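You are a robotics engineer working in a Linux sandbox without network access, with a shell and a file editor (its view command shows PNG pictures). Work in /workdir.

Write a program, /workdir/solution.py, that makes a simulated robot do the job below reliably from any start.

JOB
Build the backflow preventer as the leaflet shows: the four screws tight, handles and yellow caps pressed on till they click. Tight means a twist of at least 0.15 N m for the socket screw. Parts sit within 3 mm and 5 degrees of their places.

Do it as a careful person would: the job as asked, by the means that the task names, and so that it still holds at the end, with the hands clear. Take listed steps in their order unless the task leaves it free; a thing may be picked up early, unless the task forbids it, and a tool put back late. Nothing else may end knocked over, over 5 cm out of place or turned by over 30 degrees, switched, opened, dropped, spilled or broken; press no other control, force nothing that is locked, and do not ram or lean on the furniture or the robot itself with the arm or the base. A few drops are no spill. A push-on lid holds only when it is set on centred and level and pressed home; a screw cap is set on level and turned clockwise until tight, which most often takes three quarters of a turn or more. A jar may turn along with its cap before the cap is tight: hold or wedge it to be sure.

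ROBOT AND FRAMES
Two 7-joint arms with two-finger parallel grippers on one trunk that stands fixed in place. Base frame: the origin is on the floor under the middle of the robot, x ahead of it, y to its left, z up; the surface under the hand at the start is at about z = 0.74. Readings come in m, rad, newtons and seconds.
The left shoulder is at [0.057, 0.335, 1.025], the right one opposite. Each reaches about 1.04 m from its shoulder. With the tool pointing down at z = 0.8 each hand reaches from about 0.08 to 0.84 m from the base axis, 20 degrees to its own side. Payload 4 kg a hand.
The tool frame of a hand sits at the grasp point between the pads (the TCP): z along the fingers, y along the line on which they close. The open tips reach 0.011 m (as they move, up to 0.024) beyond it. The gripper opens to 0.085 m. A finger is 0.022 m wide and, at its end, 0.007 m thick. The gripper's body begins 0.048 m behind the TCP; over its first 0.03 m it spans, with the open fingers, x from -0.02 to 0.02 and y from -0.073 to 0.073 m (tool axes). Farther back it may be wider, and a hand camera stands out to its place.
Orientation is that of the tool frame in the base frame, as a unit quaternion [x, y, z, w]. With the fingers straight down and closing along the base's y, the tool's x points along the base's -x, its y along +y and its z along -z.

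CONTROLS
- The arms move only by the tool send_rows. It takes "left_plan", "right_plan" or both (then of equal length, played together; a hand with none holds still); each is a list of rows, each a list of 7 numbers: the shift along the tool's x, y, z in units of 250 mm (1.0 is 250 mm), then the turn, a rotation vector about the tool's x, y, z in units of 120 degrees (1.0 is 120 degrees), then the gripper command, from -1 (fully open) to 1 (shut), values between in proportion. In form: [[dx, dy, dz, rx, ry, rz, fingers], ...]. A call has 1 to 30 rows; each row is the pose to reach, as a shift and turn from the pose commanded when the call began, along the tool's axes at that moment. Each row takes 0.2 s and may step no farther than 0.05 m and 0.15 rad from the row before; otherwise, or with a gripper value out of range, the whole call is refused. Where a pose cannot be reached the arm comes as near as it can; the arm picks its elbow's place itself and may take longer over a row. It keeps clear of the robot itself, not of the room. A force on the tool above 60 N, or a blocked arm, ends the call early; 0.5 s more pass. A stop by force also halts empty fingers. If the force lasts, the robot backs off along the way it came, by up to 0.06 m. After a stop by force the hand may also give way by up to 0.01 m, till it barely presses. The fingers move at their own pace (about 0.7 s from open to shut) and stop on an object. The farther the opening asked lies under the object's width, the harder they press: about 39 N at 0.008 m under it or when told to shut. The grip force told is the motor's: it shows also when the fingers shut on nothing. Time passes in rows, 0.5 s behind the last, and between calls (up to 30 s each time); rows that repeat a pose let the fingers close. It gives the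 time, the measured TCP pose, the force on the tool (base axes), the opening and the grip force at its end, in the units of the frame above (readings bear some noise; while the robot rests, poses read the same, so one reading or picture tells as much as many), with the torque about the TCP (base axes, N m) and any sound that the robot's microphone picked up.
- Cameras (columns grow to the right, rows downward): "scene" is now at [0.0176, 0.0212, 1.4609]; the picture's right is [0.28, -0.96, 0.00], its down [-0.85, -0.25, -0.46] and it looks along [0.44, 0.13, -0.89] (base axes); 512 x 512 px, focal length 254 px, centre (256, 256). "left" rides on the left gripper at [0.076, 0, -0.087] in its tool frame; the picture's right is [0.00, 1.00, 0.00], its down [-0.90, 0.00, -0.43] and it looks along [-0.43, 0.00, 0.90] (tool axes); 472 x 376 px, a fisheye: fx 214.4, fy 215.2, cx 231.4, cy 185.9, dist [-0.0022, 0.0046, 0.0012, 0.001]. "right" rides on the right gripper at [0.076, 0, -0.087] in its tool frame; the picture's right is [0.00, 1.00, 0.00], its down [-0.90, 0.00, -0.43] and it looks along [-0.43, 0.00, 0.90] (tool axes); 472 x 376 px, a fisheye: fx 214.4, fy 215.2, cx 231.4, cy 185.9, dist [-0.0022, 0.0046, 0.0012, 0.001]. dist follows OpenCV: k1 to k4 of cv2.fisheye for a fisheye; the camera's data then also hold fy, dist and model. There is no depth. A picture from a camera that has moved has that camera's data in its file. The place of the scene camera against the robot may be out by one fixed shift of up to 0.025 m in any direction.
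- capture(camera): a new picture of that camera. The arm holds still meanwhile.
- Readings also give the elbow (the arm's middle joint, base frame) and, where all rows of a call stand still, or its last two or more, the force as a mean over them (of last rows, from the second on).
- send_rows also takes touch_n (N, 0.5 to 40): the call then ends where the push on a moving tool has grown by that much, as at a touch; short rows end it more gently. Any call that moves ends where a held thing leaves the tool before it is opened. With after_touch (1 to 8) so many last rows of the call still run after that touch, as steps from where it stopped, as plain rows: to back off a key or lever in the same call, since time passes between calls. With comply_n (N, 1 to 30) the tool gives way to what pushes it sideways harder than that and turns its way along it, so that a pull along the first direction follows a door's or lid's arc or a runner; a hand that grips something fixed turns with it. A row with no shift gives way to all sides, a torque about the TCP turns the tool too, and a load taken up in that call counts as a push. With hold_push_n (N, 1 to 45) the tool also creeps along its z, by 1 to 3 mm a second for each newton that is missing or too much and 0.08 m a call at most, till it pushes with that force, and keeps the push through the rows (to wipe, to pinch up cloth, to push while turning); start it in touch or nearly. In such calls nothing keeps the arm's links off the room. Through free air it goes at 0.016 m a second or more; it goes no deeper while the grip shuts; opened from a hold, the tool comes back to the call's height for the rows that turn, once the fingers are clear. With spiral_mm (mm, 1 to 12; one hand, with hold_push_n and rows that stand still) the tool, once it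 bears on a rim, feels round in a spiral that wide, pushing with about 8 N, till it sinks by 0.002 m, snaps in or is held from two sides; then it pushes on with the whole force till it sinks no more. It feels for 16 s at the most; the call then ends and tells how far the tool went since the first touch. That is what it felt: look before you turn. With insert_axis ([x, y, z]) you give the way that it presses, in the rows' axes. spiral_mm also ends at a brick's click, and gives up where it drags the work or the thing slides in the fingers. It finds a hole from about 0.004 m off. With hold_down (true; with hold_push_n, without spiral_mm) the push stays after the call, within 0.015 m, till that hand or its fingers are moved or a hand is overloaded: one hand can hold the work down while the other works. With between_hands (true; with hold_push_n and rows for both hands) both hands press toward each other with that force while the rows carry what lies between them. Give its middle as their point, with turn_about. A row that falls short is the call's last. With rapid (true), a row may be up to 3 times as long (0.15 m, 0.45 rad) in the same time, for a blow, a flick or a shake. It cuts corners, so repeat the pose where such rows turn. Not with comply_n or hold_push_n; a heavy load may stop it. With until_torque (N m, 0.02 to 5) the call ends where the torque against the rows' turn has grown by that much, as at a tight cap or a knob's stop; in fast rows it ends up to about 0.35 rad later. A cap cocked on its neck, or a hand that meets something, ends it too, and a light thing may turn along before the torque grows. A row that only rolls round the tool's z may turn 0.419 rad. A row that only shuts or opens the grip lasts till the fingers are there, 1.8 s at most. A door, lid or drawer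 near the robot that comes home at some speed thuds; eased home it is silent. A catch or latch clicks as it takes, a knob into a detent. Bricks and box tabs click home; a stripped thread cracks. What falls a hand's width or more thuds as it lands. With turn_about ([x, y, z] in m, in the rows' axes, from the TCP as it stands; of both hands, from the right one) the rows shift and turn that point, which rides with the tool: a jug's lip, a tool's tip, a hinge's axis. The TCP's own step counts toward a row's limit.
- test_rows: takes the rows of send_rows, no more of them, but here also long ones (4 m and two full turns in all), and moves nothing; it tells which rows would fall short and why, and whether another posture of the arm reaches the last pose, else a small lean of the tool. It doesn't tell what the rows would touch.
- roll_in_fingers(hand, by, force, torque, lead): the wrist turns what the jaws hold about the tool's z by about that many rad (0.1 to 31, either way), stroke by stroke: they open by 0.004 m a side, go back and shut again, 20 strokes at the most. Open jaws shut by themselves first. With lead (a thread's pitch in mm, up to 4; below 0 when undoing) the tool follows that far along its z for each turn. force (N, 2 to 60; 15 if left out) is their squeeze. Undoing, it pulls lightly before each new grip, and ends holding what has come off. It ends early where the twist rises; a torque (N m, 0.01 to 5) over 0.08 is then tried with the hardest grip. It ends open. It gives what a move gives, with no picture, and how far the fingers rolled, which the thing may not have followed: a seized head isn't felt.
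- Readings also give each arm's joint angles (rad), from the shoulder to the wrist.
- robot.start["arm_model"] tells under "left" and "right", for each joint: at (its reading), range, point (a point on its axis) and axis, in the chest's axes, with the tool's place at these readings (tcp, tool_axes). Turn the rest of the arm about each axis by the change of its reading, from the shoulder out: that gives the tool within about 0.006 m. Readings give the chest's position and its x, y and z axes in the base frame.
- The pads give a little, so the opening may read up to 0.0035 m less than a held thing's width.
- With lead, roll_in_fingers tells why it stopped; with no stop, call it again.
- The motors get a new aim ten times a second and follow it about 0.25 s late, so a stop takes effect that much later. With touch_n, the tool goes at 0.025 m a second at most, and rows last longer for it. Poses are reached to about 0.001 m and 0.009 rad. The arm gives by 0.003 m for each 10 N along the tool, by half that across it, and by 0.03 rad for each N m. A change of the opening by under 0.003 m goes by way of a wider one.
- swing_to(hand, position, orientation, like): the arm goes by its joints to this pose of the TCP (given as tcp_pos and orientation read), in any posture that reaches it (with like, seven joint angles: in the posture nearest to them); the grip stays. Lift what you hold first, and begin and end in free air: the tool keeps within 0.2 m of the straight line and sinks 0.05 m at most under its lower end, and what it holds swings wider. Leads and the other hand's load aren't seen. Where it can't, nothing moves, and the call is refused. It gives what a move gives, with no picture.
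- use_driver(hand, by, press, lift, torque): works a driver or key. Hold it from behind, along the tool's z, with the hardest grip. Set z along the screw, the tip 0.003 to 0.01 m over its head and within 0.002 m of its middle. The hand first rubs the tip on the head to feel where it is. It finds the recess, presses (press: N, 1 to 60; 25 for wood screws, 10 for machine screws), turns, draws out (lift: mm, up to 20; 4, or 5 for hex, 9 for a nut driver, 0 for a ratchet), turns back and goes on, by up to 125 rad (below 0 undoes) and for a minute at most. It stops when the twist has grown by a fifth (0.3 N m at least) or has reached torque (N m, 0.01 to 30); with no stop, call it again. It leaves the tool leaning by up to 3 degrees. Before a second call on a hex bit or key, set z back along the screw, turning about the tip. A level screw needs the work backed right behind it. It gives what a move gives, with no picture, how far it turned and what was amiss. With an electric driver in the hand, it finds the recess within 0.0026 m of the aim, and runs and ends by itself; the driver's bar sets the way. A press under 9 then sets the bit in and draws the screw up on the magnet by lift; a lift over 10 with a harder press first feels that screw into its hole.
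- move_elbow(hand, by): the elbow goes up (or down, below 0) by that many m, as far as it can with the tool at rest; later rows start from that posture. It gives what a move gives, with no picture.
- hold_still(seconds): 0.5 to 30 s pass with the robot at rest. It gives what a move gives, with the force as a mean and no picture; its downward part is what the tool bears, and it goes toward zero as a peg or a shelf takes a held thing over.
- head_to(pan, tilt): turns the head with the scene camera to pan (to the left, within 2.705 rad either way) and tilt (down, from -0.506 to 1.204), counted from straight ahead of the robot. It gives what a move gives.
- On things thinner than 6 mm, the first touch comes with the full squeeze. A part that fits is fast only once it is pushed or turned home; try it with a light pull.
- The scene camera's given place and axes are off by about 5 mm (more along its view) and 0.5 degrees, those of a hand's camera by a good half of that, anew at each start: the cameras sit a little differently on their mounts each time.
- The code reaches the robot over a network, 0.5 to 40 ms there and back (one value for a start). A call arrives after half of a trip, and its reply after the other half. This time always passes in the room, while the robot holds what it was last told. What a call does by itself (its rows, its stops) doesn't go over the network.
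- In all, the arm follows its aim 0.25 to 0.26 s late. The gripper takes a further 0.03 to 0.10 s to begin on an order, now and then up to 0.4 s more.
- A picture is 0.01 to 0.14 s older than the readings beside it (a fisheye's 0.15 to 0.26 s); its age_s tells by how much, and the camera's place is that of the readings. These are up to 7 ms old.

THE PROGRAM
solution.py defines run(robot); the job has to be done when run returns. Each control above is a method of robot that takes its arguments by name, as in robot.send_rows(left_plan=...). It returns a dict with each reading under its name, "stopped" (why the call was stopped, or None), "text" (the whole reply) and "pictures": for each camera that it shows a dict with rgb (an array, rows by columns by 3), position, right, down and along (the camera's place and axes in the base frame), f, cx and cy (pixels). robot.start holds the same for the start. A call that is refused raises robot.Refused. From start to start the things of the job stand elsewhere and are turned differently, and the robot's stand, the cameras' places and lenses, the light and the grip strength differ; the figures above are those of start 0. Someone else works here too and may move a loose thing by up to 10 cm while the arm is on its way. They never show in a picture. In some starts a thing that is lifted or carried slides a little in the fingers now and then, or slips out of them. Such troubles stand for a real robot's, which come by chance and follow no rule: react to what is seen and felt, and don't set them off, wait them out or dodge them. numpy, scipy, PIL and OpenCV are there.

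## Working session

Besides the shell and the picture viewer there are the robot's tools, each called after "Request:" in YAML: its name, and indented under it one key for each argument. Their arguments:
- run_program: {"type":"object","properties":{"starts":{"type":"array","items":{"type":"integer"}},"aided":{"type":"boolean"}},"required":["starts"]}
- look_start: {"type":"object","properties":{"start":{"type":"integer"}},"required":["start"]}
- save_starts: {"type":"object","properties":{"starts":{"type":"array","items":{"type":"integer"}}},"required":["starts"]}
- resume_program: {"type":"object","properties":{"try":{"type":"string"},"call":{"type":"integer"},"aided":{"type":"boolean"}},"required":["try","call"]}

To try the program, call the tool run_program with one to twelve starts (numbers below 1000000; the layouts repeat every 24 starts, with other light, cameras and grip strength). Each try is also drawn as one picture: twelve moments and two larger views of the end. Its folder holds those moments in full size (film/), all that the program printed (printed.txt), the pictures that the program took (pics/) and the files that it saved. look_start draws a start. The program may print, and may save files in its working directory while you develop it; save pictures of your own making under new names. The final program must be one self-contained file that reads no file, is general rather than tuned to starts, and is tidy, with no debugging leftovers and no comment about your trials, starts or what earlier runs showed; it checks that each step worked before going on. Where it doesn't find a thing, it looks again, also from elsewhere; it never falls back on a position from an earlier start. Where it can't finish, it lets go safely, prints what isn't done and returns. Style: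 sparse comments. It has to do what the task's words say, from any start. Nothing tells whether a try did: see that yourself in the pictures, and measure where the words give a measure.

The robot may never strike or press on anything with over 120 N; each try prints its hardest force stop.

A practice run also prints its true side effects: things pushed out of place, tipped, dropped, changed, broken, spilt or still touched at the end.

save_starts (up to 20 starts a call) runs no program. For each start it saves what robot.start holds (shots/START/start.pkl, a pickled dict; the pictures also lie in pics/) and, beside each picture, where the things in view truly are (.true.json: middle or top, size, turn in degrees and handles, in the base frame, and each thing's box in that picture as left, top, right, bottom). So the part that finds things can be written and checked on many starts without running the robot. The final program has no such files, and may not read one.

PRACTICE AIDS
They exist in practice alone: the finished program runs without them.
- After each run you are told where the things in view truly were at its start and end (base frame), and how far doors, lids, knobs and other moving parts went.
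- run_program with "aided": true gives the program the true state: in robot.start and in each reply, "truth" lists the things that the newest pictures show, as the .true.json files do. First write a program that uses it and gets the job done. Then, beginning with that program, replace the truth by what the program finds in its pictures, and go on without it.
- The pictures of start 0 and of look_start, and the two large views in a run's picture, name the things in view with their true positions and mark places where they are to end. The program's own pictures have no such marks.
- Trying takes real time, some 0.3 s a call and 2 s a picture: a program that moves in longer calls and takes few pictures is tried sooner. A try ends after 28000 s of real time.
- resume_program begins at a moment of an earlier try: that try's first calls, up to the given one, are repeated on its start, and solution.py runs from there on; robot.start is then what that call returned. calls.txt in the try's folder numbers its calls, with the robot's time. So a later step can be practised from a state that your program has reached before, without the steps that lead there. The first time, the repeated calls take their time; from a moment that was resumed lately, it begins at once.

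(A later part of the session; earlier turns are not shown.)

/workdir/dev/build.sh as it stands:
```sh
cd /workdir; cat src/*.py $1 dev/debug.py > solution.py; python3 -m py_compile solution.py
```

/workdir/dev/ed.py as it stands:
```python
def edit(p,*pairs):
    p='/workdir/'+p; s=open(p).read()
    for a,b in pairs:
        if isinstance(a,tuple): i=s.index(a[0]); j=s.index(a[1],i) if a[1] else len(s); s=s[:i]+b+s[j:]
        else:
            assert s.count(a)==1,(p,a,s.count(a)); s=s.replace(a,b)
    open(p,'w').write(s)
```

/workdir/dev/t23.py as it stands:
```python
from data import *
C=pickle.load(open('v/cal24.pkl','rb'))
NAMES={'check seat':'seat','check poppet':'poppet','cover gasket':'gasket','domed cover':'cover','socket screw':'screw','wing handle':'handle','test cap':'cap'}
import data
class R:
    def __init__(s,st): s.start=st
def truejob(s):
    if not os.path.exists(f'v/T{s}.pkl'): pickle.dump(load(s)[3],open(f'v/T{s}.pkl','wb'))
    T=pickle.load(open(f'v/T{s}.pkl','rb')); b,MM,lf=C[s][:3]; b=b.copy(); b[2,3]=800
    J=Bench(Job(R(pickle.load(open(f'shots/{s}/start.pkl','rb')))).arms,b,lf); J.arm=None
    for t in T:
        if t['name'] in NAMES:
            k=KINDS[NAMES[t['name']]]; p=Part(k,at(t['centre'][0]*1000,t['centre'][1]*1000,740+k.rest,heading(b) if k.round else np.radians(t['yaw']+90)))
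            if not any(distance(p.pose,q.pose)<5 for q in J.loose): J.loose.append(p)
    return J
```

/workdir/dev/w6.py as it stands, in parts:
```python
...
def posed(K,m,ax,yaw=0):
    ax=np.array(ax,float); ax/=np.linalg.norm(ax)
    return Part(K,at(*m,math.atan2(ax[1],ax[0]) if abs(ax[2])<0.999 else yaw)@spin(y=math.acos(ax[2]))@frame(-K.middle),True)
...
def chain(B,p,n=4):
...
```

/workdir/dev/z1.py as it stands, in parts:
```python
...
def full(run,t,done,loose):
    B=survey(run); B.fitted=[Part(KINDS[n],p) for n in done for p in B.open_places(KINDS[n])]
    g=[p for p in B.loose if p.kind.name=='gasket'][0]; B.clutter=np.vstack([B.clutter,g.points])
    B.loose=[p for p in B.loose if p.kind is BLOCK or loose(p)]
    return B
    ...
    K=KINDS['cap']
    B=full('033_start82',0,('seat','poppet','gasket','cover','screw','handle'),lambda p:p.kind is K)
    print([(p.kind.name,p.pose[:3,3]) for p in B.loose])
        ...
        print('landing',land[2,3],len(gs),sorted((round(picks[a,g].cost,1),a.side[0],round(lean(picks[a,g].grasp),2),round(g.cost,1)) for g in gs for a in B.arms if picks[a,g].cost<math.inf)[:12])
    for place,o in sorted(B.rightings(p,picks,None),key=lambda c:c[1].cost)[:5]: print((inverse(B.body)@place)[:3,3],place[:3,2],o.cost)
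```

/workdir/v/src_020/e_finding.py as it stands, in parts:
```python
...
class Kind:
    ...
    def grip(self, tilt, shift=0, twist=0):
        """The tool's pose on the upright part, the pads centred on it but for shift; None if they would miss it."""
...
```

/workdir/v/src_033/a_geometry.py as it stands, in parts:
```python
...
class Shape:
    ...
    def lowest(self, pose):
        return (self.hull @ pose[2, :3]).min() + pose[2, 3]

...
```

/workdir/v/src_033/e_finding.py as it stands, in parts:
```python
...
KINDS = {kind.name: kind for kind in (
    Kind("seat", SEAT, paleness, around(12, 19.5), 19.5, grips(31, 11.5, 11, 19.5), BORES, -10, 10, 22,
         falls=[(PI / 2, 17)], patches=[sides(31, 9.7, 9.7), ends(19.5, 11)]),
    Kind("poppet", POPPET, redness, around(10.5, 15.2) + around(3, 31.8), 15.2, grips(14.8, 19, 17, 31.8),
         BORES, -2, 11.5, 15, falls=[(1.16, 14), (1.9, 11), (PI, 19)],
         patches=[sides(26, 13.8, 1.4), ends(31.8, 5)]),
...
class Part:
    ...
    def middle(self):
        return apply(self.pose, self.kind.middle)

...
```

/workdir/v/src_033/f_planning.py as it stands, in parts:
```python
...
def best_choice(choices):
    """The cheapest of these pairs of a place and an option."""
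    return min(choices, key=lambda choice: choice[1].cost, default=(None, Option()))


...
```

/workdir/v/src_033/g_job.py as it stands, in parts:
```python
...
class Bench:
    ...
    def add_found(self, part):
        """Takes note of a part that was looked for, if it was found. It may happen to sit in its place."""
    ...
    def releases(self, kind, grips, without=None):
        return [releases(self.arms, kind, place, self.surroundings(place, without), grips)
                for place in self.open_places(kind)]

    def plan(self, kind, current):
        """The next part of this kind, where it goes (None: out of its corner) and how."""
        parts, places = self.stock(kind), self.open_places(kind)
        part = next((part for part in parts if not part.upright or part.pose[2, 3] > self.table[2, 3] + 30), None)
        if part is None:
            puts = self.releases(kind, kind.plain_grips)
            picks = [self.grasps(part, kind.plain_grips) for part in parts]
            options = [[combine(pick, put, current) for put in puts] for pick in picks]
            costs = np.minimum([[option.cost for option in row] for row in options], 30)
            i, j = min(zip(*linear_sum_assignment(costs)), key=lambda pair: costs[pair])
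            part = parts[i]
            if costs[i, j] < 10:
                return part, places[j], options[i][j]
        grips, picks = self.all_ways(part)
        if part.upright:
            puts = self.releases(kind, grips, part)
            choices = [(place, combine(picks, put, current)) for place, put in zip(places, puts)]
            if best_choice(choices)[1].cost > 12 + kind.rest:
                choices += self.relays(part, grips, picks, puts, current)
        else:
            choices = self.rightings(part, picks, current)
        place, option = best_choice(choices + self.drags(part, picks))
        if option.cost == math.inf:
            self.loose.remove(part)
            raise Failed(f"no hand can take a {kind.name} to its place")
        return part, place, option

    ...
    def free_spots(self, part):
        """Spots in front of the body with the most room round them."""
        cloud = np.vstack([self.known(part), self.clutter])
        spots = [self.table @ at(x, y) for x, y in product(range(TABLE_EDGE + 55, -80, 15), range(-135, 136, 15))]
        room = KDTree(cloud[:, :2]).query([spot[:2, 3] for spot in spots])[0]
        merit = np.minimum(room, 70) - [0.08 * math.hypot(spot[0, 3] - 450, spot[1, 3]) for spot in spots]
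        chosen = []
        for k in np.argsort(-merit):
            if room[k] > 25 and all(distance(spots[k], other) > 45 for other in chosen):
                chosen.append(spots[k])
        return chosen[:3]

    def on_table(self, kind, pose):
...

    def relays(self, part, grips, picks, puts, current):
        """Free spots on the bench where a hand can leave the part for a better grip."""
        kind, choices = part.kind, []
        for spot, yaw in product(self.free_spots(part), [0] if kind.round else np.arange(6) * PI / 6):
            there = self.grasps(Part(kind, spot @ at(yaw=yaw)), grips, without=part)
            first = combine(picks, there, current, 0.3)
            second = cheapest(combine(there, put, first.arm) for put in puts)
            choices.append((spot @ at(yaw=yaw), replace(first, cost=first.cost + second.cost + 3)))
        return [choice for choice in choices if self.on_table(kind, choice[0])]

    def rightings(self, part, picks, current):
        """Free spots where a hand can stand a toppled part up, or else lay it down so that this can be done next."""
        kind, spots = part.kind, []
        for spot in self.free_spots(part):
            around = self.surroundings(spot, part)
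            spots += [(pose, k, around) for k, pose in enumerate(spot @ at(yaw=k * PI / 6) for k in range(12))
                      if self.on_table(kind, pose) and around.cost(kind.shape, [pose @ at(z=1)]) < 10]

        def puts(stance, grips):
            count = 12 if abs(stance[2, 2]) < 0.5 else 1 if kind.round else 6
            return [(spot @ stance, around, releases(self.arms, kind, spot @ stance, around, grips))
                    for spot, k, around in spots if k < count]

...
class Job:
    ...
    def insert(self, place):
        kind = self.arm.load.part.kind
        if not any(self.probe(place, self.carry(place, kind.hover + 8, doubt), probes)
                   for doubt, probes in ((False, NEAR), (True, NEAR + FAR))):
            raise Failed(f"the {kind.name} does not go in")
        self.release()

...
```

```bash
cd /workdir && cat src/f_planning.py; cat dev/w6.py
```

```text
# ---------------------------------------------------------------- planning

LOOK_BACK = 50.0


class Surroundings:
    """What to keep clear of near a place: the table, known things, clutter, and the unseen room above clutter."""

    def __init__(self, table, clouds, centre, failures):
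        self.failures = [pose for pose in failures if np.linalg.norm(pose[:3, 3] - centre) < 170]
        self.wariness = 1 + 3 * sum(math.dist(pose[:2, 3], centre[:2]) < 50 for pose in failures)
        clouds = [cloud[np.linalg.norm(cloud[:, :2] - centre[:2], axis=1) < 220] for cloud in clouds]
        self.table, self.cloud = table, np.vstack(clouds).T.astype(np.float32, order="C")
        self.group = np.repeat(range(len(clouds)), [len(cloud) for cloud in clouds])

    def clearances(self, shape, pose, limit=7.0):
        back = inverse(pose).astype(np.float32)
        local = back[:3, :3] @ self.cloud + back[:3, 3:]
        near = np.flatnonzero(shape.may_be_near(local, limit))
        gaps = shape.signed_distance(local[:, near].T)
        return [gaps[self.group[near] == group].min(initial=limit) for group in range(3)]

    def cost(self, shape, poses):
        worst = 0
        for pose in poses:
            known, clutter, unseen = self.clearances(shape, pose)
            if known < 0.5 or shape.lowest(pose) < self.table + 0.6:
                return math.inf
            worst = max(worst, (7 - known) ** 2 / 8 + 2 / known - 2 / 7
                        + self.wariness * (min((7 - clutter) ** 2 / 12, 35) + min((7 - unseen) / 3, 4)))
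        return worst + 6 * sum(any(distance(pose, failure) < 12 and angle_between(pose, failure) < 0.5
                                   for pose in poses[:2]) for failure in self.failures)


@dataclass
class Option:
    cost: float = math.inf
    arm: Arm = None
    grasp: np.ndarray = None
    width: float = 0.0
    margin: float = 0.0
    leave: np.ndarray = None
    release: np.ndarray = None


def cheapest(options):
    return min(options, key=lambda option: option.cost, default=Option())


def best_choice(choices):
    """The cheapest of these pairs of a place and an option."""
    return min(choices, key=lambda choice: choice[1].cost, default=(None, Option()))


def lean_cost(pose):
    if pose[2, 2] > -0.35 or abs(pose[2, 1]) > 0.85:
        return math.inf
    return 5 * max(lean(pose) - 0.75, 0) + 6 * abs(pose[2, 1]) + 60 * max(abs(pose[2, 1]) - 0.5, 0)


def setting_cost(kind, grip, stance):
    """The least cost of holding a part in this stance on a bare table."""
    poses = [stance @ turn @ grip.pose for turn in kind.turns]
    return min((lean_cost(pose) for pose in poses if hand_shape(grip.width).lowest(pose) > 0.6), default=math.inf)


@lru_cache(maxsize=None)
def righting_step(kind, fall):
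    """From one of its stances: the poses that a part can be brought into next, and the best grips for that."""
    for goals in (kind.landings, [at(z=5) @ kind.stances[1][0]]):
        costs = {grip: grip.cost + setting_cost(kind, grip, kind.stances[fall][0])
                 + min(setting_cost(kind, grip, goal) for goal in goals) for grip in kind.side_grips}
        if min(costs.values()) < math.inf:
            break
    return goals, [grip for grip in sorted(costs, key=costs.get)[:12] if costs[grip] < math.inf]


def posture_cost(arm, poses):
    reach = min(map(arm.spare_reach, poses))
    turn = min(map(arm.spare_turn, poses)) if reach > 0 else 0
    if turn < 0.55:
        return math.inf
    if lean(poses[0]) > 0.5:
        lifts = np.array([0.5, 1]) * max(TABLE + CRUISE + 25 - poses[-1][2, 3], 0)
        if min(arm.spare_turn(arm.pulled_in(shifted(poses[-1], lift * UP))) for lift in lifts) < 0.4:
            return math.inf
    twist = abs(wrapped(heading(poses[0]) - arm.azimuth(poses[0][:3, 3]) - PI))
    return 4 * max(1.1 - turn, 0) + max(20 - reach, 0) / 10 + 0.3 * twist + lean_cost(poses[0])


def best_of_each(arms, kind, pose, grips, way_from, rate):
    """For each arm and grip, the best option over all turns of the hand about the part at pose."""
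    best = defaultdict(Option)
    for grip, turn in product(grips, kind.turns):
        grasp = pose @ turn @ grip.pose
        if lean_cost(grasp) == math.inf or hand_shape(grip.width).lowest(grasp) < TABLE:
            continue
        way = way_from(grasp)
        costs = {arm: posture_cost(arm, way[:2]) for arm in arms}
        if any(cost < best[arm, grip].cost for arm, cost in costs.items()):
            option = rate(way, grip.width)
            for arm, cost in costs.items():
                best[arm, grip] = cheapest([best[arm, grip], replace(option, cost=option.cost + cost, arm=arm)])
    return best


def way_out(grasp):
    """A grasp, the pose from which the hand looks at it, and others that it passes on leaving."""
    back = [grasp @ at(z=-step) for step in (0, LOOK_BACK, 12, 28)]
    return back + [shifted(back[1], height * UP) for height in (30, 60)]


def grasps(arms, part, built, surroundings, grips, margins=(14,)):
    large = [(shape, pose) for shape, pose in built if shape in (BODY, COVER)]

    def leaving(way):
        held = inverse(way[0]) @ part.pose
        return min(0.3 * surroundings.cost(part.kind.shape, [pose @ held for pose in way[1:]]), 20)

    def rate(way, width):
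        cost, margin = min((surroundings.cost(hand_shape(width + m), way) + (14 - m) / 3, m) for m in margins)
        if cost == math.inf:
            return Option()
        unseen, carrying = 8 * hidden(part.spots, apply(way[1], CAMERA), large), leaving(way)
        if carrying > 1:
            upward = [shifted(way[0], height * UP) for height in (0, 60, 12, 28, 90)]
            if leaving(upward) < carrying - 0.5:
                way, carrying = upward, leaving(upward)
        cost = max(cost, surroundings.cost(hand_shape(width), way if cost or carrying else way[:1]))
        return Option(cost + unseen + carrying, None, way[0], width, margin, way[1])

    return best_of_each(arms, part.kind, part.pose, grips, way_out, rate)


def way_down(kind, release):
    return [shifted(release, lift * UP) for lift in (0, kind.hover + 8, 70)]


def releases(arms, kind, place, surroundings, grips):
    return best_of_each(arms, kind, place, grips, lambda pose: way_down(kind, pose),
                        lambda way, width: Option(surroundings.cost(hand_shape(width + 7), way), grasp=way[0]))


def combine(picks, puts, current, care=1.0, extra=0.0):
    return cheapest(replace(pick, release=puts[arm, grip].grasp,
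                            cost=pick.cost + puts[arm, grip].cost + care * grip.cost + (arm is not current) + extra)
                    for (arm, grip), pick in picks.items())


def best_grips(picks, count, extra=lambda grip: 0):
    costs = defaultdict(lambda: math.inf)
    for (_, grip), pick in picks.items():
        if pick.cost < math.inf:
            costs[grip] = min(costs[grip], pick.cost + grip.cost + extra(grip))
    return [grip for grip in sorted(costs, key=costs.get)[:count] if costs[grip] < math.inf]


def best_view(arms, part, turn, built, surroundings, current):
    """A pose from which the hand's camera sees the part closely, turned so far from the easiest way."""
    options = []
    for arm, tilt, back in product(arms, (0.35, 0.15, 0, -0.3, -0.6), (45, 80, 140)):
        pose = tool(part.top, arm.azimuth(part.top) + PI + turn, tilt) @ at(z=-back)
        cost = posture_cost(arm, [pose]) + back / 25 + 6 * (0.35 - tilt) + 8 * (arm is not current)
        if cost < cheapest(options).cost:
            cost += surroundings.cost(hand_shape(OPEN), [shifted(pose, lift * UP) for lift in (-10, 0, 40)])
            options.append(Option(cost + 5 * hidden(part.spots, apply(pose, CAMERA), built), arm, pose))
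    return cheapest(options)


def best_drag(arms, part, surroundings):
    """How to draw a part out of a corner with a fingertip's lower edge on its top, far enough back not to tip it."""
    shape, radius = part.kind.shape, part.kind.shape.prisms[0, 2]
    bore = max([r for _, _, r, z in shape.holes if r > 5 and apply(part.pose, z * UP)[2] > part.top[2] - 1], default=-1)
    ways = []
    for angle in np.arange(24) * PI / 12:
        shift = 33 * np.array([math.cos(angle), math.sin(angle), 0])
        if all(surroundings.clearances(shape, shifted(part.pose, s * shift))[0] > 0.5 for s in (0.2, 0.4, 0.7)):
            ways.append(((30 - min(surroundings.clearances(shape, shifted(part.pose, shift), 30))) / 6, shift))
    costs, shifts = zip(*sorted(ways, key=lambda way: way[0])[:8]) if ways else ((), np.zeros((0, 3)))
    offsets, trials = np.linspace(-0.7, 0.7, 5) * radius, []
    for side, yaw, x, y in product((0, -1, 1), np.arange(24) * PI / 12, offsets, offsets):
        edge = apply(at(yaw=yaw), [(x, y + along, 0) for along in np.linspace(-1, 1, 15) * (3 if side else 6.5)])
        edge = edge[(bore + 1 < np.linalg.norm(edge, axis=1)) & (np.linalg.norm(edge, axis=1) < radius - 1)]
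        if len(edge) >= 5:
            behind = -edge @ np.transpose(shifts) / 33
            footing = (behind + np.sqrt(radius ** 2 + behind ** 2 - (edge ** 2).sum(1)[:, None])).max(0)
            risks = costs + 2 * np.maximum(0.75 * (part.top[2] - surroundings.table) - footing, 0)
            trials += [(risks[k] + 3 * tilt + abs(side), tilt, side, at(*part.top, yaw) @ at(x, y), shifts[k])
                       for k in np.argsort(risks)[:2] for tilt in (0.5, 0.8, 0.97, 1.12)]
    best = Option()
    for risk, tilt, side, spot, shift in sorted(trials, key=lambda trial: trial[0]):
        if risk > best.cost:
            break
        gap = 64 * abs(side)
        press = spot @ tool((0, side * (gap / 2 + 3.5), 0), 0, -tilt) @ at(11, 0, -fingertip(gap))
        way = [shifted(press, s * shift) for s in (0, 0.3, 0.6, 1)]
        cost = risk + surroundings.cost(hand_shape(gap), way + way_out(press)[1:])
        if cost < best.cost:
            best = cheapest([best] + [Option(cost + posture_cost(arm, way + way_out(press)[1:2]), arm, press, gap,
                                             release=way[-1]) for arm in arms])
    return best
from w2 import *
def posed(K,m,ax,yaw=0):
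    ax=np.array(ax,float); ax/=np.linalg.norm(ax)
    return Part(K,at(*m,math.atan2(ax[1],ax[0]) if abs(ax[2])<0.999 else yaw)@spin(y=math.acos(ax[2]))@frame(-K.middle),True)
CASES=[(1,447,'poppet',(375.1,92.1,751.7),(-0.79,-0.51,-0.32)),(0,518,'poppet',(233.5,-68.3,751.7),(-0.79,0.49,-0.32)),(2,561,'handle',(640,68.9,748.3),(-0.68,-0.73,0)),(4,441,'handle',(470.6,-10.9,748.3),(1,0.06,0)),
 (5,404,'cap',(438.4,29,748),(0.33,-0.94,0)),(5,842,'cap',(576,74,748),(0.45,-0.89,0)),(1,229,'seat',(545,111,807),(0.1,-1,0.05)),(7,880,'screw',(515,151,745.6),(0.75,0.66,0.12)),
 (6,243,'gasket',(483.2,84.1,801.6),(0,0,1),np.radians(-11)),(8,241,'gasket',(370.9,230.8,757.7),(-0.08,0,1)),(3,254,'poppet',(381,172,755.9),(0,0,-1)),(2,183,'cap',(683,34,747.8),(0,0,-1)),
 (5,233,'handle',(420.8,-88.4,749.15),(0,0,-1)),(7,432,'screw',(525,183,756.5),(0,0,-1))]
def case(i):
    s,t,k,m,ax,*y=CASES[i]; B=state(f'027_start{s}',t); K=KINDS[k]; p=posed(K,m,ax,*y); B.loose=[q for q in B.loose if q.kind is not K or np.linalg.norm(q.middle-p.middle)>15]; B.add_found(p); return B,p
def chain(B,p,n=4):
    K=p.kind; out=[]; B.loose=[q for q in B.loose if q is p or q.kind is not K or not p.upright]
    for _ in range(n):
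        t0=time.time()
        try: q,place,o=B.plan(K,None)
        except Failed as e: out.append('FAIL'); break
        B.loose.remove(q)
        sg=lambda P: np.degrees(lean(P))*-np.sign(P[2,0])
        out.append('%s %.0f %s w%.0f %.0f>%.0f (%.0fs)'%('drag' if place is None else 'fit' if place[2,3]>780 and place[2,2]>0.99 else 'stand' if place[2,2]>0.99 else 'lean' if K.leans and place[2,2]>0.4 else 'lay',o.cost,o.arm.side[0],o.width,sg(o.grasp),sg(o.release),time.time()-t0))
        if place is None: p=Part(K,shifted(q.pose,(o.release-o.grasp)[:3,3]),True)
        elif out[-1][:3] in ('fit','lea') or place[2,2]>0.99 and K.patches: break
        else: p=Part(K,shifted(place,(740-K.shape.lowest(place))*UP),True)
        B.add_found(p)
    return ' | '.join(out)
if __name__=='__main__':
  for i in map(int,sys.argv[1:]):
    B,p=case(i); print(i,CASES[i][2],'%.2f'%p.pose[2,2],(inverse(B.body)@p.pose)[:3,3].round(),len(p.kind.side_grips),chain(B,p),flush=True)
```

```bash
cd /workdir && grep -n "AREA\|TABLE_EDGE" src/*.py; grep -n "def find_clutter" -A32 src/e_finding.py; grep -n free_spots dev/*.py; sed -n 240,272p src/g_job.py
```

```text
src/e_finding.py:5:AREA = 260, 420
src/e_finding.py:6:TABLE_EDGE = -300   # from the body
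src/e_finding.py:84:        grid = plane(area @ at(z=height), *AREA, 4)
src/e_finding.py:427:             for pose in propose(views, kind, *kind.stances[0], area, *AREA, 3 * len(kind.places) + 2)]
src/g_job.py:95:        found += find_lying(views, before, kind, [(self.area, *AREA)], [], 0, 30, plausible)
src/g_job.py:184:        spots = [self.table @ at(x, y) for x, y in product(range(TABLE_EDGE + 55, -80, 15), range(-135, 136, 15))]
src/g_job.py:194:        return apply(inverse(self.body) @ pose, kind.shape.hull)[:, 0].min() > TABLE_EDGE + 22
79:def find_clutter(views, area):
80-    """Points that look coloured from all sides and rest on the grey table: blocks, tubes and tools."""
81-    coloured = [(np.ptp(tints(view.rgb, view.white), axis=0) > 0.38).astype(np.float32) for view in views]
82-    cloud, borne = [], True
83-    for height in range(4, 140, 10):
84-        grid = plane(area @ at(z=height), *AREA, 4)
85-        votes = seen_by = 0
86-        for view, mask in zip(views, coloured):
87-            pixels = view.project(grid)
88-            seen = view.sample(pixels, view.free) > 0.9
89-            votes, seen_by = votes + seen * (view.sample(pixels, mask) > 0.5), seen_by + seen
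90-        solid = borne & (votes >= 0.8 * seen_by)
91-        cloud.append(grid[solid & (seen_by >= 3)])
92-        borne = ndimage.binary_dilation(solid)
93-    return np.vstack(cloud)
94-
95-
96-# ---------------------------------------------------------------- finding the parts
97-
98-def redness(red, green, blue):
99-    return ramp(red - green, 0.1, 0.4) * ramp(blue - green, -0.45, -0.25)
100-
101-
102-def yellowness(red, green, blue):
103-    return ramp(np.minimum(red, green) - blue, 0.15, 0.5) * ramp(green - red, -0.4, -0.25)
104-
105-
106-def orangeness(red, green, blue):
107-    return ramp(red - green, 0.05, 0.25) * ramp(green - blue, 0.15, 0.35)
108-
109-
110-def blueness(red, green, blue):
111-    return ramp(blue - red, 0.25, 0.55)
dev/c5.py:7:    B,p=case2(i); t=time.time(); grips,picks=B.all_ways(p); print(i,p.kind.name,(inverse(B.body)@p.pose)[:3,3].round(),'picks',sorted(round(o.cost,1) for o in picks.values())[:8],len(picks),'spots',len(B.free_spots(p)),'drag',[d.cost for _,d in B.drags(p,picks)],'%.0fs'%(time.time()-t))
dev/c6.py:3:spot=B.free_spots(p)[0]; around=B.surroundings(spot,p); g=righting_grips(K,1)[0]
dev/drop.py:42:        for spot in bench.free_spots(part):
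dev/k9.py:7:for spot in B.free_spots(p):
dev/mkdrop.py:47:        for spot in bench.free_spots(part):
dev/z1.py:14:    print([(inverse(B.body)@s)[:2,3] for s in B.free_spots(p)])
        finished = copy(self)
        finished.fitted = [Part(KINDS[name], place) for name in ("cover", "handle")[:1 + part.kind.clicks]
                           for place in self.open_places(KINDS[name])]
        cost = cheapest(finished.grasps(part, part.kind.plain_grips).values()).cost
        return cost if cost <= 10 else cheapest(finished.grasps(part, part.kind.grips, (14, 7)).values()).cost

    def early_moves(self):
        """Moves to free spots for the parts that the work would shut in."""
        body, checked = KDTree(apply(self.body, BODY_POINTS)), []
        for _ in range(20):
            part = next((part for part in self.loose if part not in checked and body.query(part.middle)[0] < 70
                         and part.kind.name in ("screw", "handle", "cap")), None)
            if part is None:
                return
            checked.append(part)
            later = self.later_cost(part)
            log('   later', part.kind.name, (inverse(self.body) @ part.pose)[:3, 3], later)  #D
            if later > 10:
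                grips, picks = self.all_ways(part)
                choices = self.drags(part, picks) if later > 20 else []
                if cheapest(picks.values()).cost < (later - 4 if later < 20 else 25):
                    choices += self.relays(part, grips, picks, self.releases(part.kind, grips), None)
                place, option = best_choice(choices)
                if option.cost < math.inf:
                    yield part, place, option

    def driving_pose(self, screw, current):
        """The arm that stands straightest over the screw, and its pose at the start of a stroke beside the dome."""
        head = apply(screw.pose, (0, 0, 29))
        dome = min((apply(self.body, (*bore, 0)) - head for bore in BORES), key=np.linalg.norm)
        for tilt in np.arange(0, 0.4, 0.02):
            poses = {}
            for arm in self.arms:
```

```bash
cd /workdir && export OMP_NUM_THREADS=1 OPENBLAS_NUM_THREADS=1 && python3 - <<'E'
import sys; sys.path.insert(0,'dev')
from ed import edit
edit('src/g_job.py',
('''                choices += self.relays(part, grips, picks, puts, current)
        else:
            choices = self.rightings(part, picks, current)
''','''                choices += self.at_free_spots(self.relays, part, grips, picks, puts, current)
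        else:
            choices = self.at_free_spots(self.rightings, part, picks, current)
'''),
('range(-135, 136, 15))]','range(-240, 241, 15))]'),
('''        return chosen[:3]
''','''        return chosen[:12]

    def at_free_spots(self, ways, part, *arguments):
        """The choices that these ways give at the best free spots, and at further ones while none is good."""
        spots, choices = self.free_spots(part), []
        while spots and best_choice(choices)[1].cost > 40:
            choices, spots = choices + ways(spots[:3], part, *arguments), spots[3:]
        return choices
'''),
('''    def relays(self, part, grips, picks, puts, current):
        """Free spots on the bench where a hand can leave the part for a better grip."""
''','''    def relays(self, free, part, grips, picks, puts, current):
        """Ways to leave the part on a free spot for a better grip."""
'''),
('in product(self.free_spots(part), [0] if','in product(free, [0] if'),
('''    def rightings(self, part, picks, current):
        """Free spots where a hand can stand a toppled part up, or else lay it down so that this can be done next."""
''','''    def rightings(self, free, part, picks, current):
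        """Ways to stand a toppled part up on a free spot, or else to lay it down so that this can be done next."""
'''),
('''        for spot in self.free_spots(part):
            around''','''        for spot in free:
            around'''),
('choices += self.relays(part, grips, picks, self.releases(part.kind, grips), None)','choices += self.at_free_spots(self.relays, part, grips, picks, self.releases(part.kind, grips), None)'),
)
E
awk 'length>120 && !/#D$/ {print FILENAME": "FNR": "length}' src/*.py
bash dev/build.sh
sed -i 's/B.rightings(p,picks,None)/B.at_free_spots(B.rightings,p,picks,None)/' dev/z1.py
time timeout 550 python3 dev/z1.py
```

```text
src/g_job.py: 268: 121
[('cap', array([270.99,  60.98, 740.  ])), ('cap', array([327.09,  14.  , 740.  ])), ('cap', array([234.53, 111.86, 740.  ])), ('key in its block', array([484.34, 260.46, 740.  ]))]
[('cap', array([234.53, 111.86, 740.  ])), ('key in its block', array([484.34, 260.46, 740.  ])), ('cap', array([225.5, 119.3, 740. ]))]
[array([-125.,  -30.]), array([-170.,  -45.]), array([-185.,    0.]), array([-200.,  -90.]), array([-230.,  -45.]), array([-215., -135.]), array([-215., -195.]), array([-245.,    0.]), array([-230.,  150.]), array([-245.,  195.]), array([-215.,  240.]), array([-110.,   15.])]
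landing 0.0 4 []
landing 5.0 15 [(np.float64(0.1), 'l', 0.39, np.float64(8.0)), (np.float64(0.5), 'r', 0.39, np.float64(8.0)), (np.float64(3.7), 'l', 0.59, np.float64(9.7)), (np.float64(4.2), 'r', 0.59, np.float64(9.7))]
[-221.75 -138.9   -52.61] [0.87 0.5  0.  ] 23.91431986583934
[-236.75  -48.9   -52.61] [0.87 0.5  0.  ] 24.988409128227115
[-203.9   -96.75  -52.61] [0.5  0.87 0.  ] 25.05201824570863
[-223.25  -41.1   -52.61] [-0.87 -0.5   0.  ] 25.986986373863836
[-208.25 -138.9   -52.61] [-0.87  0.5   0.  ] 26.65849902909953
real	0m7.204s
user	0m7.039s
sys	0m0.147s
```

```bash
cd /workdir && export OMP_NUM_THREADS=1 OPENBLAS_NUM_THREADS=1 && python3 - <<'E'
import sys; sys.path.insert(0,'dev')
from ed import edit
edit('src/g_job.py',
('''                    choices += self.at_free_spots(self.relays, part, grips, picks, self.releases(part.kind, grips), None)
''','''                    puts = self.releases(part.kind, grips)
                    choices += self.at_free_spots(self.relays, part, grips, picks, puts, None)
'''))
E
bash dev/build.sh
cat > dev/z4.py <<'E'
from z1 import *
ALL=('seat','poppet','gasket','cover','screw','handle','cap')
cases={'cap':[((369.42,10.46,747.39),(0.53,-0.85,0)),((369,10,747.8),(0,0,-1))],
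 'poppet':[((375.1,-60,751.7),(-0.79,-0.51,-0.32)),((381,-60,755.9),(0,0,-1))],
 'handle':[((370.6,-10.9,748.3),(1,0.06,0)),((370.8,-10.4,749.15),(0,0,-1))],
 'screw':[((370,0,745.6),(0.75,0.66,0.12))],
 'seat':[((370,-60,759),(0.1,-1,0.0))]}
for k in sys.argv[1:]:
  for m,ax in cases[k]:
    K=KINDS[k]; done=ALL[:ALL.index(k)]
    B=full('033_start82',0,done,lambda p:p.kind.name not in done and p.kind is not K and np.linalg.norm(p.middle[:2]-m[:2])>60)
    p=posed(K,m,ax); p.pose[2,3]+=740-K.shape.lowest(p.pose); B.add_found(p)
    print(k,ax,chain(B,p),flush=True)
E
(timeout 550 python3 dev/z4.py cap poppet > o1.txt 2>&1 &  timeout 550 python3 dev/z4.py handle screw seat > o2.txt 2>&1; wait); cat o1.txt o2.txt
```

```text
cap (0.53, -0.85, 0) stand 20 r w16 34>-56 (9s)
cap (0, 0, -1) lay 31 r w16 45>-45 (21s) | stand 16 r w16 34>-56 (6s)
poppet (-0.79, -0.51, -0.32) lay 20 l w32 -24>28 (6s) | stand 6 l w15 41>-26 (3s)
poppet (0, 0, -1) lay 47 r w26 34>-37 (24s) | lay 18 r w26 8>-35 (2s) | stand 9 r w26 -21>45 (3s)
handle (1, 0.06, 0) lay 19 r w18 11>11 (7s) | stand 12 l w53 45>-45 (5s)
handle (0, 0, -1) lay 29 l w53 45>-45 (6s) | stand 20 l w53 -45>45 (2s)
screw (0.75, 0.66, 0.12) stand 13 l w13 -27>56 (2s)
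seat (0.1, -1, 0.0) lay 19 r w31 23>23 (6s) | stand 12 r w31 47>-43 (2s)
```

```bash
cd /workdir && export OMP_NUM_THREADS=1 OPENBLAS_NUM_THREADS=1 && cat dev/t26.py; (timeout 400 python3 dev/t26.py 0 1 2 3 4 5 > o1.txt 2>&1 &  timeout 400 python3 dev/t26.py 6 7 8 9 10 11 > o2.txt 2>&1; wait); cut -c1-220 o1.txt o2.txt | tail -60; python3 dev/undef.py | tail
```

```text
from t23 import *
for s in map(int,sys.argv[1:]):
    J=truejob(s); t1=time.time(); line='%d n%d'%(s,len(J.loose))
    for part,place,plan in J.early_moves():
        line+=' E:%s %s%.0f'%(part.kind.name,plan.arm and plan.arm.side[0],plan.cost)+'D'*(place is None); part.pose=place if place is not None else shifted(part.pose,(plan.release-plan.grasp)[:3,3])
    line+=' %.0fs'%(time.time()-t1)
    for kind in KINDS.values():
        line+=' |'+kind.name[:2]
        for k in range(9):
            if not J.open_places(kind): break
            try: part,place,plan=J.plan(kind,J.arm)
            except Failed as e: line+=' FAIL%s'%[(inverse(J.body)@p.pose)[:2,3].round() for p in J.loose if p.kind is kind]; break
            line+=' %s%.0f/%.0f'%(plan.arm.side[0],plan.cost,math.acos(min(1,-plan.grasp[2,2]))/0.15)+'w'*(kind.name=='handle' and plan.width>30); J.arm=plan.arm
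            if place is None: line+='D'; part.pose=shifted(part.pose,(plan.release-plan.grasp)[:3,3])
            elif place[2,3]<741: line+='R'; part.pose=place
            else: J.loose.remove(part); part.pose=place; J.fitted.append(part)
    print(line,'%.0fs'%(time.time()-t1),flush=True)
0 n15 2s |se l5/0 r6/1 |po l1/0 l0/0 |ga r8/0 |co l7/4 |sc l0/0 l0/0 l0/0 l1/0 |ha r1/0 l8/0w |ca l1/1 r1/0 l7/2 18s
1 n15 1s |se l4/0 r4/0 |po r0/0 r0/0 |ga r8/1 |co r2/0 |sc r0/0 r0/0 r1/0 r1/0 |ha r0/0 l2/0 |ca l0/0 r1/0 r4/3 11s
2 n15 E:cap r28D E:screw r10 21s |se l7/2 r7/2 |po r2/1 r2/2 |ga r11/4 |co r7/3 |sc r1/1 l3/1 l4/3 r5/3 |ha r2/1 l4/1 |ca l1/1 l3/2 r4/2 28s
3 n15 2s |se r4/0 r4/0 |po r0/0 l1/0 |ga l7/0 |co r2/0 |sc r0/0 r0/0 l1/0 l1/0 |ha l1/0 l9/0w |ca l0/0 l1/0 l1/0 12s
4 n15 0s |se l4/0 l4/0 |po l0/0 l3/1 |ga l7/0 |co r2/0 |sc r0/0 r0/0 r1/0 l1/0 |ha l1/0 l2/1 |ca l0/0 l1/0 r1/0 8s
5 n15 1s |se l5/0 l7/2 |po l0/0 r1/0 |ga r7/0 |co r1/0 |sc r0/0 r0/0 r1/0 l1/0 |ha l1/0 l3/2 |ca l0/0 l0/0 r8/1 15s
6 n15 1s |se r4/0 r5/1 |po r1/0 l1/0 |ga r8/0 |co r2/0 |sc r0/0 l1/0 l0/0 l2/1 |ha l1/0 l7/0w |ca l0/0 l0/0 l1/0 10s
7 n15 1s |se l4/0 l3/0 |po l0/0 l0/0 |ga l7/0 |co r3/1 |sc r0/0 l1/0 l0/0 l1/1 |ha l0/0 l2/1 |ca l0/0 l0/0 l0/0 10s
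8 n15 6s |se l4/0 l3/0 |po l0/0 l0/0 |ga r8/0 |co r1/0 |sc r0/0 r0/0 r0/0 r1/0 |ha r8/1 r3/2 |ca r0/0 l1/0 l13/5R l0/0 27s
9 n15 E:cap l34D 21s |se l4/0 l8/2 |po l0/0 l0/0 |ga l7/0 |co r2/0 |sc r0/0 r0/0 r0/0 r0/0 |ha l2/0 l3/2 |ca l0/0 l0/0 l3/2 34s
10 n15 E:handle r29D 13s |se l4/0 l3/0 |po l0/0 l0/0 |ga r8/0 |co r2/0 |sc r0/0 r1/0 r1/0 l1/0 |ha l4/2 r7/2 |ca r0/0 r0/0 r0/0 23s
11 n15 0s |se l4/0 l4/0 |po l0/0 l0/0 |ga l7/0 |co l2/0 |sc l0/0 l0/0 l0/0 l3/2 |ha l1/0 l2/1 |ca l0/0 l0/0 l1/0 6s
attr? flush [2315, 2313]
attr? falls [898]
attr? colour [918, 919, 919]
attr? hover [1393, 2058, 2016]
attr? head_to [1867]
attr? format_exc [2329]
attr? weight [1538, 1571, 1571]
attr? leave [1982]
attr? as_quat [665]
unused global _
```

```bash
cd /workdir && bash dev/build.sh && rm -rf v/src_034 && cp -r src v/src_034 && df -h /workdir | tail -1 && du -sh runs
```

```text
/dev/vda        252G  4.2G   77G   6% /
2.7G	runs
```

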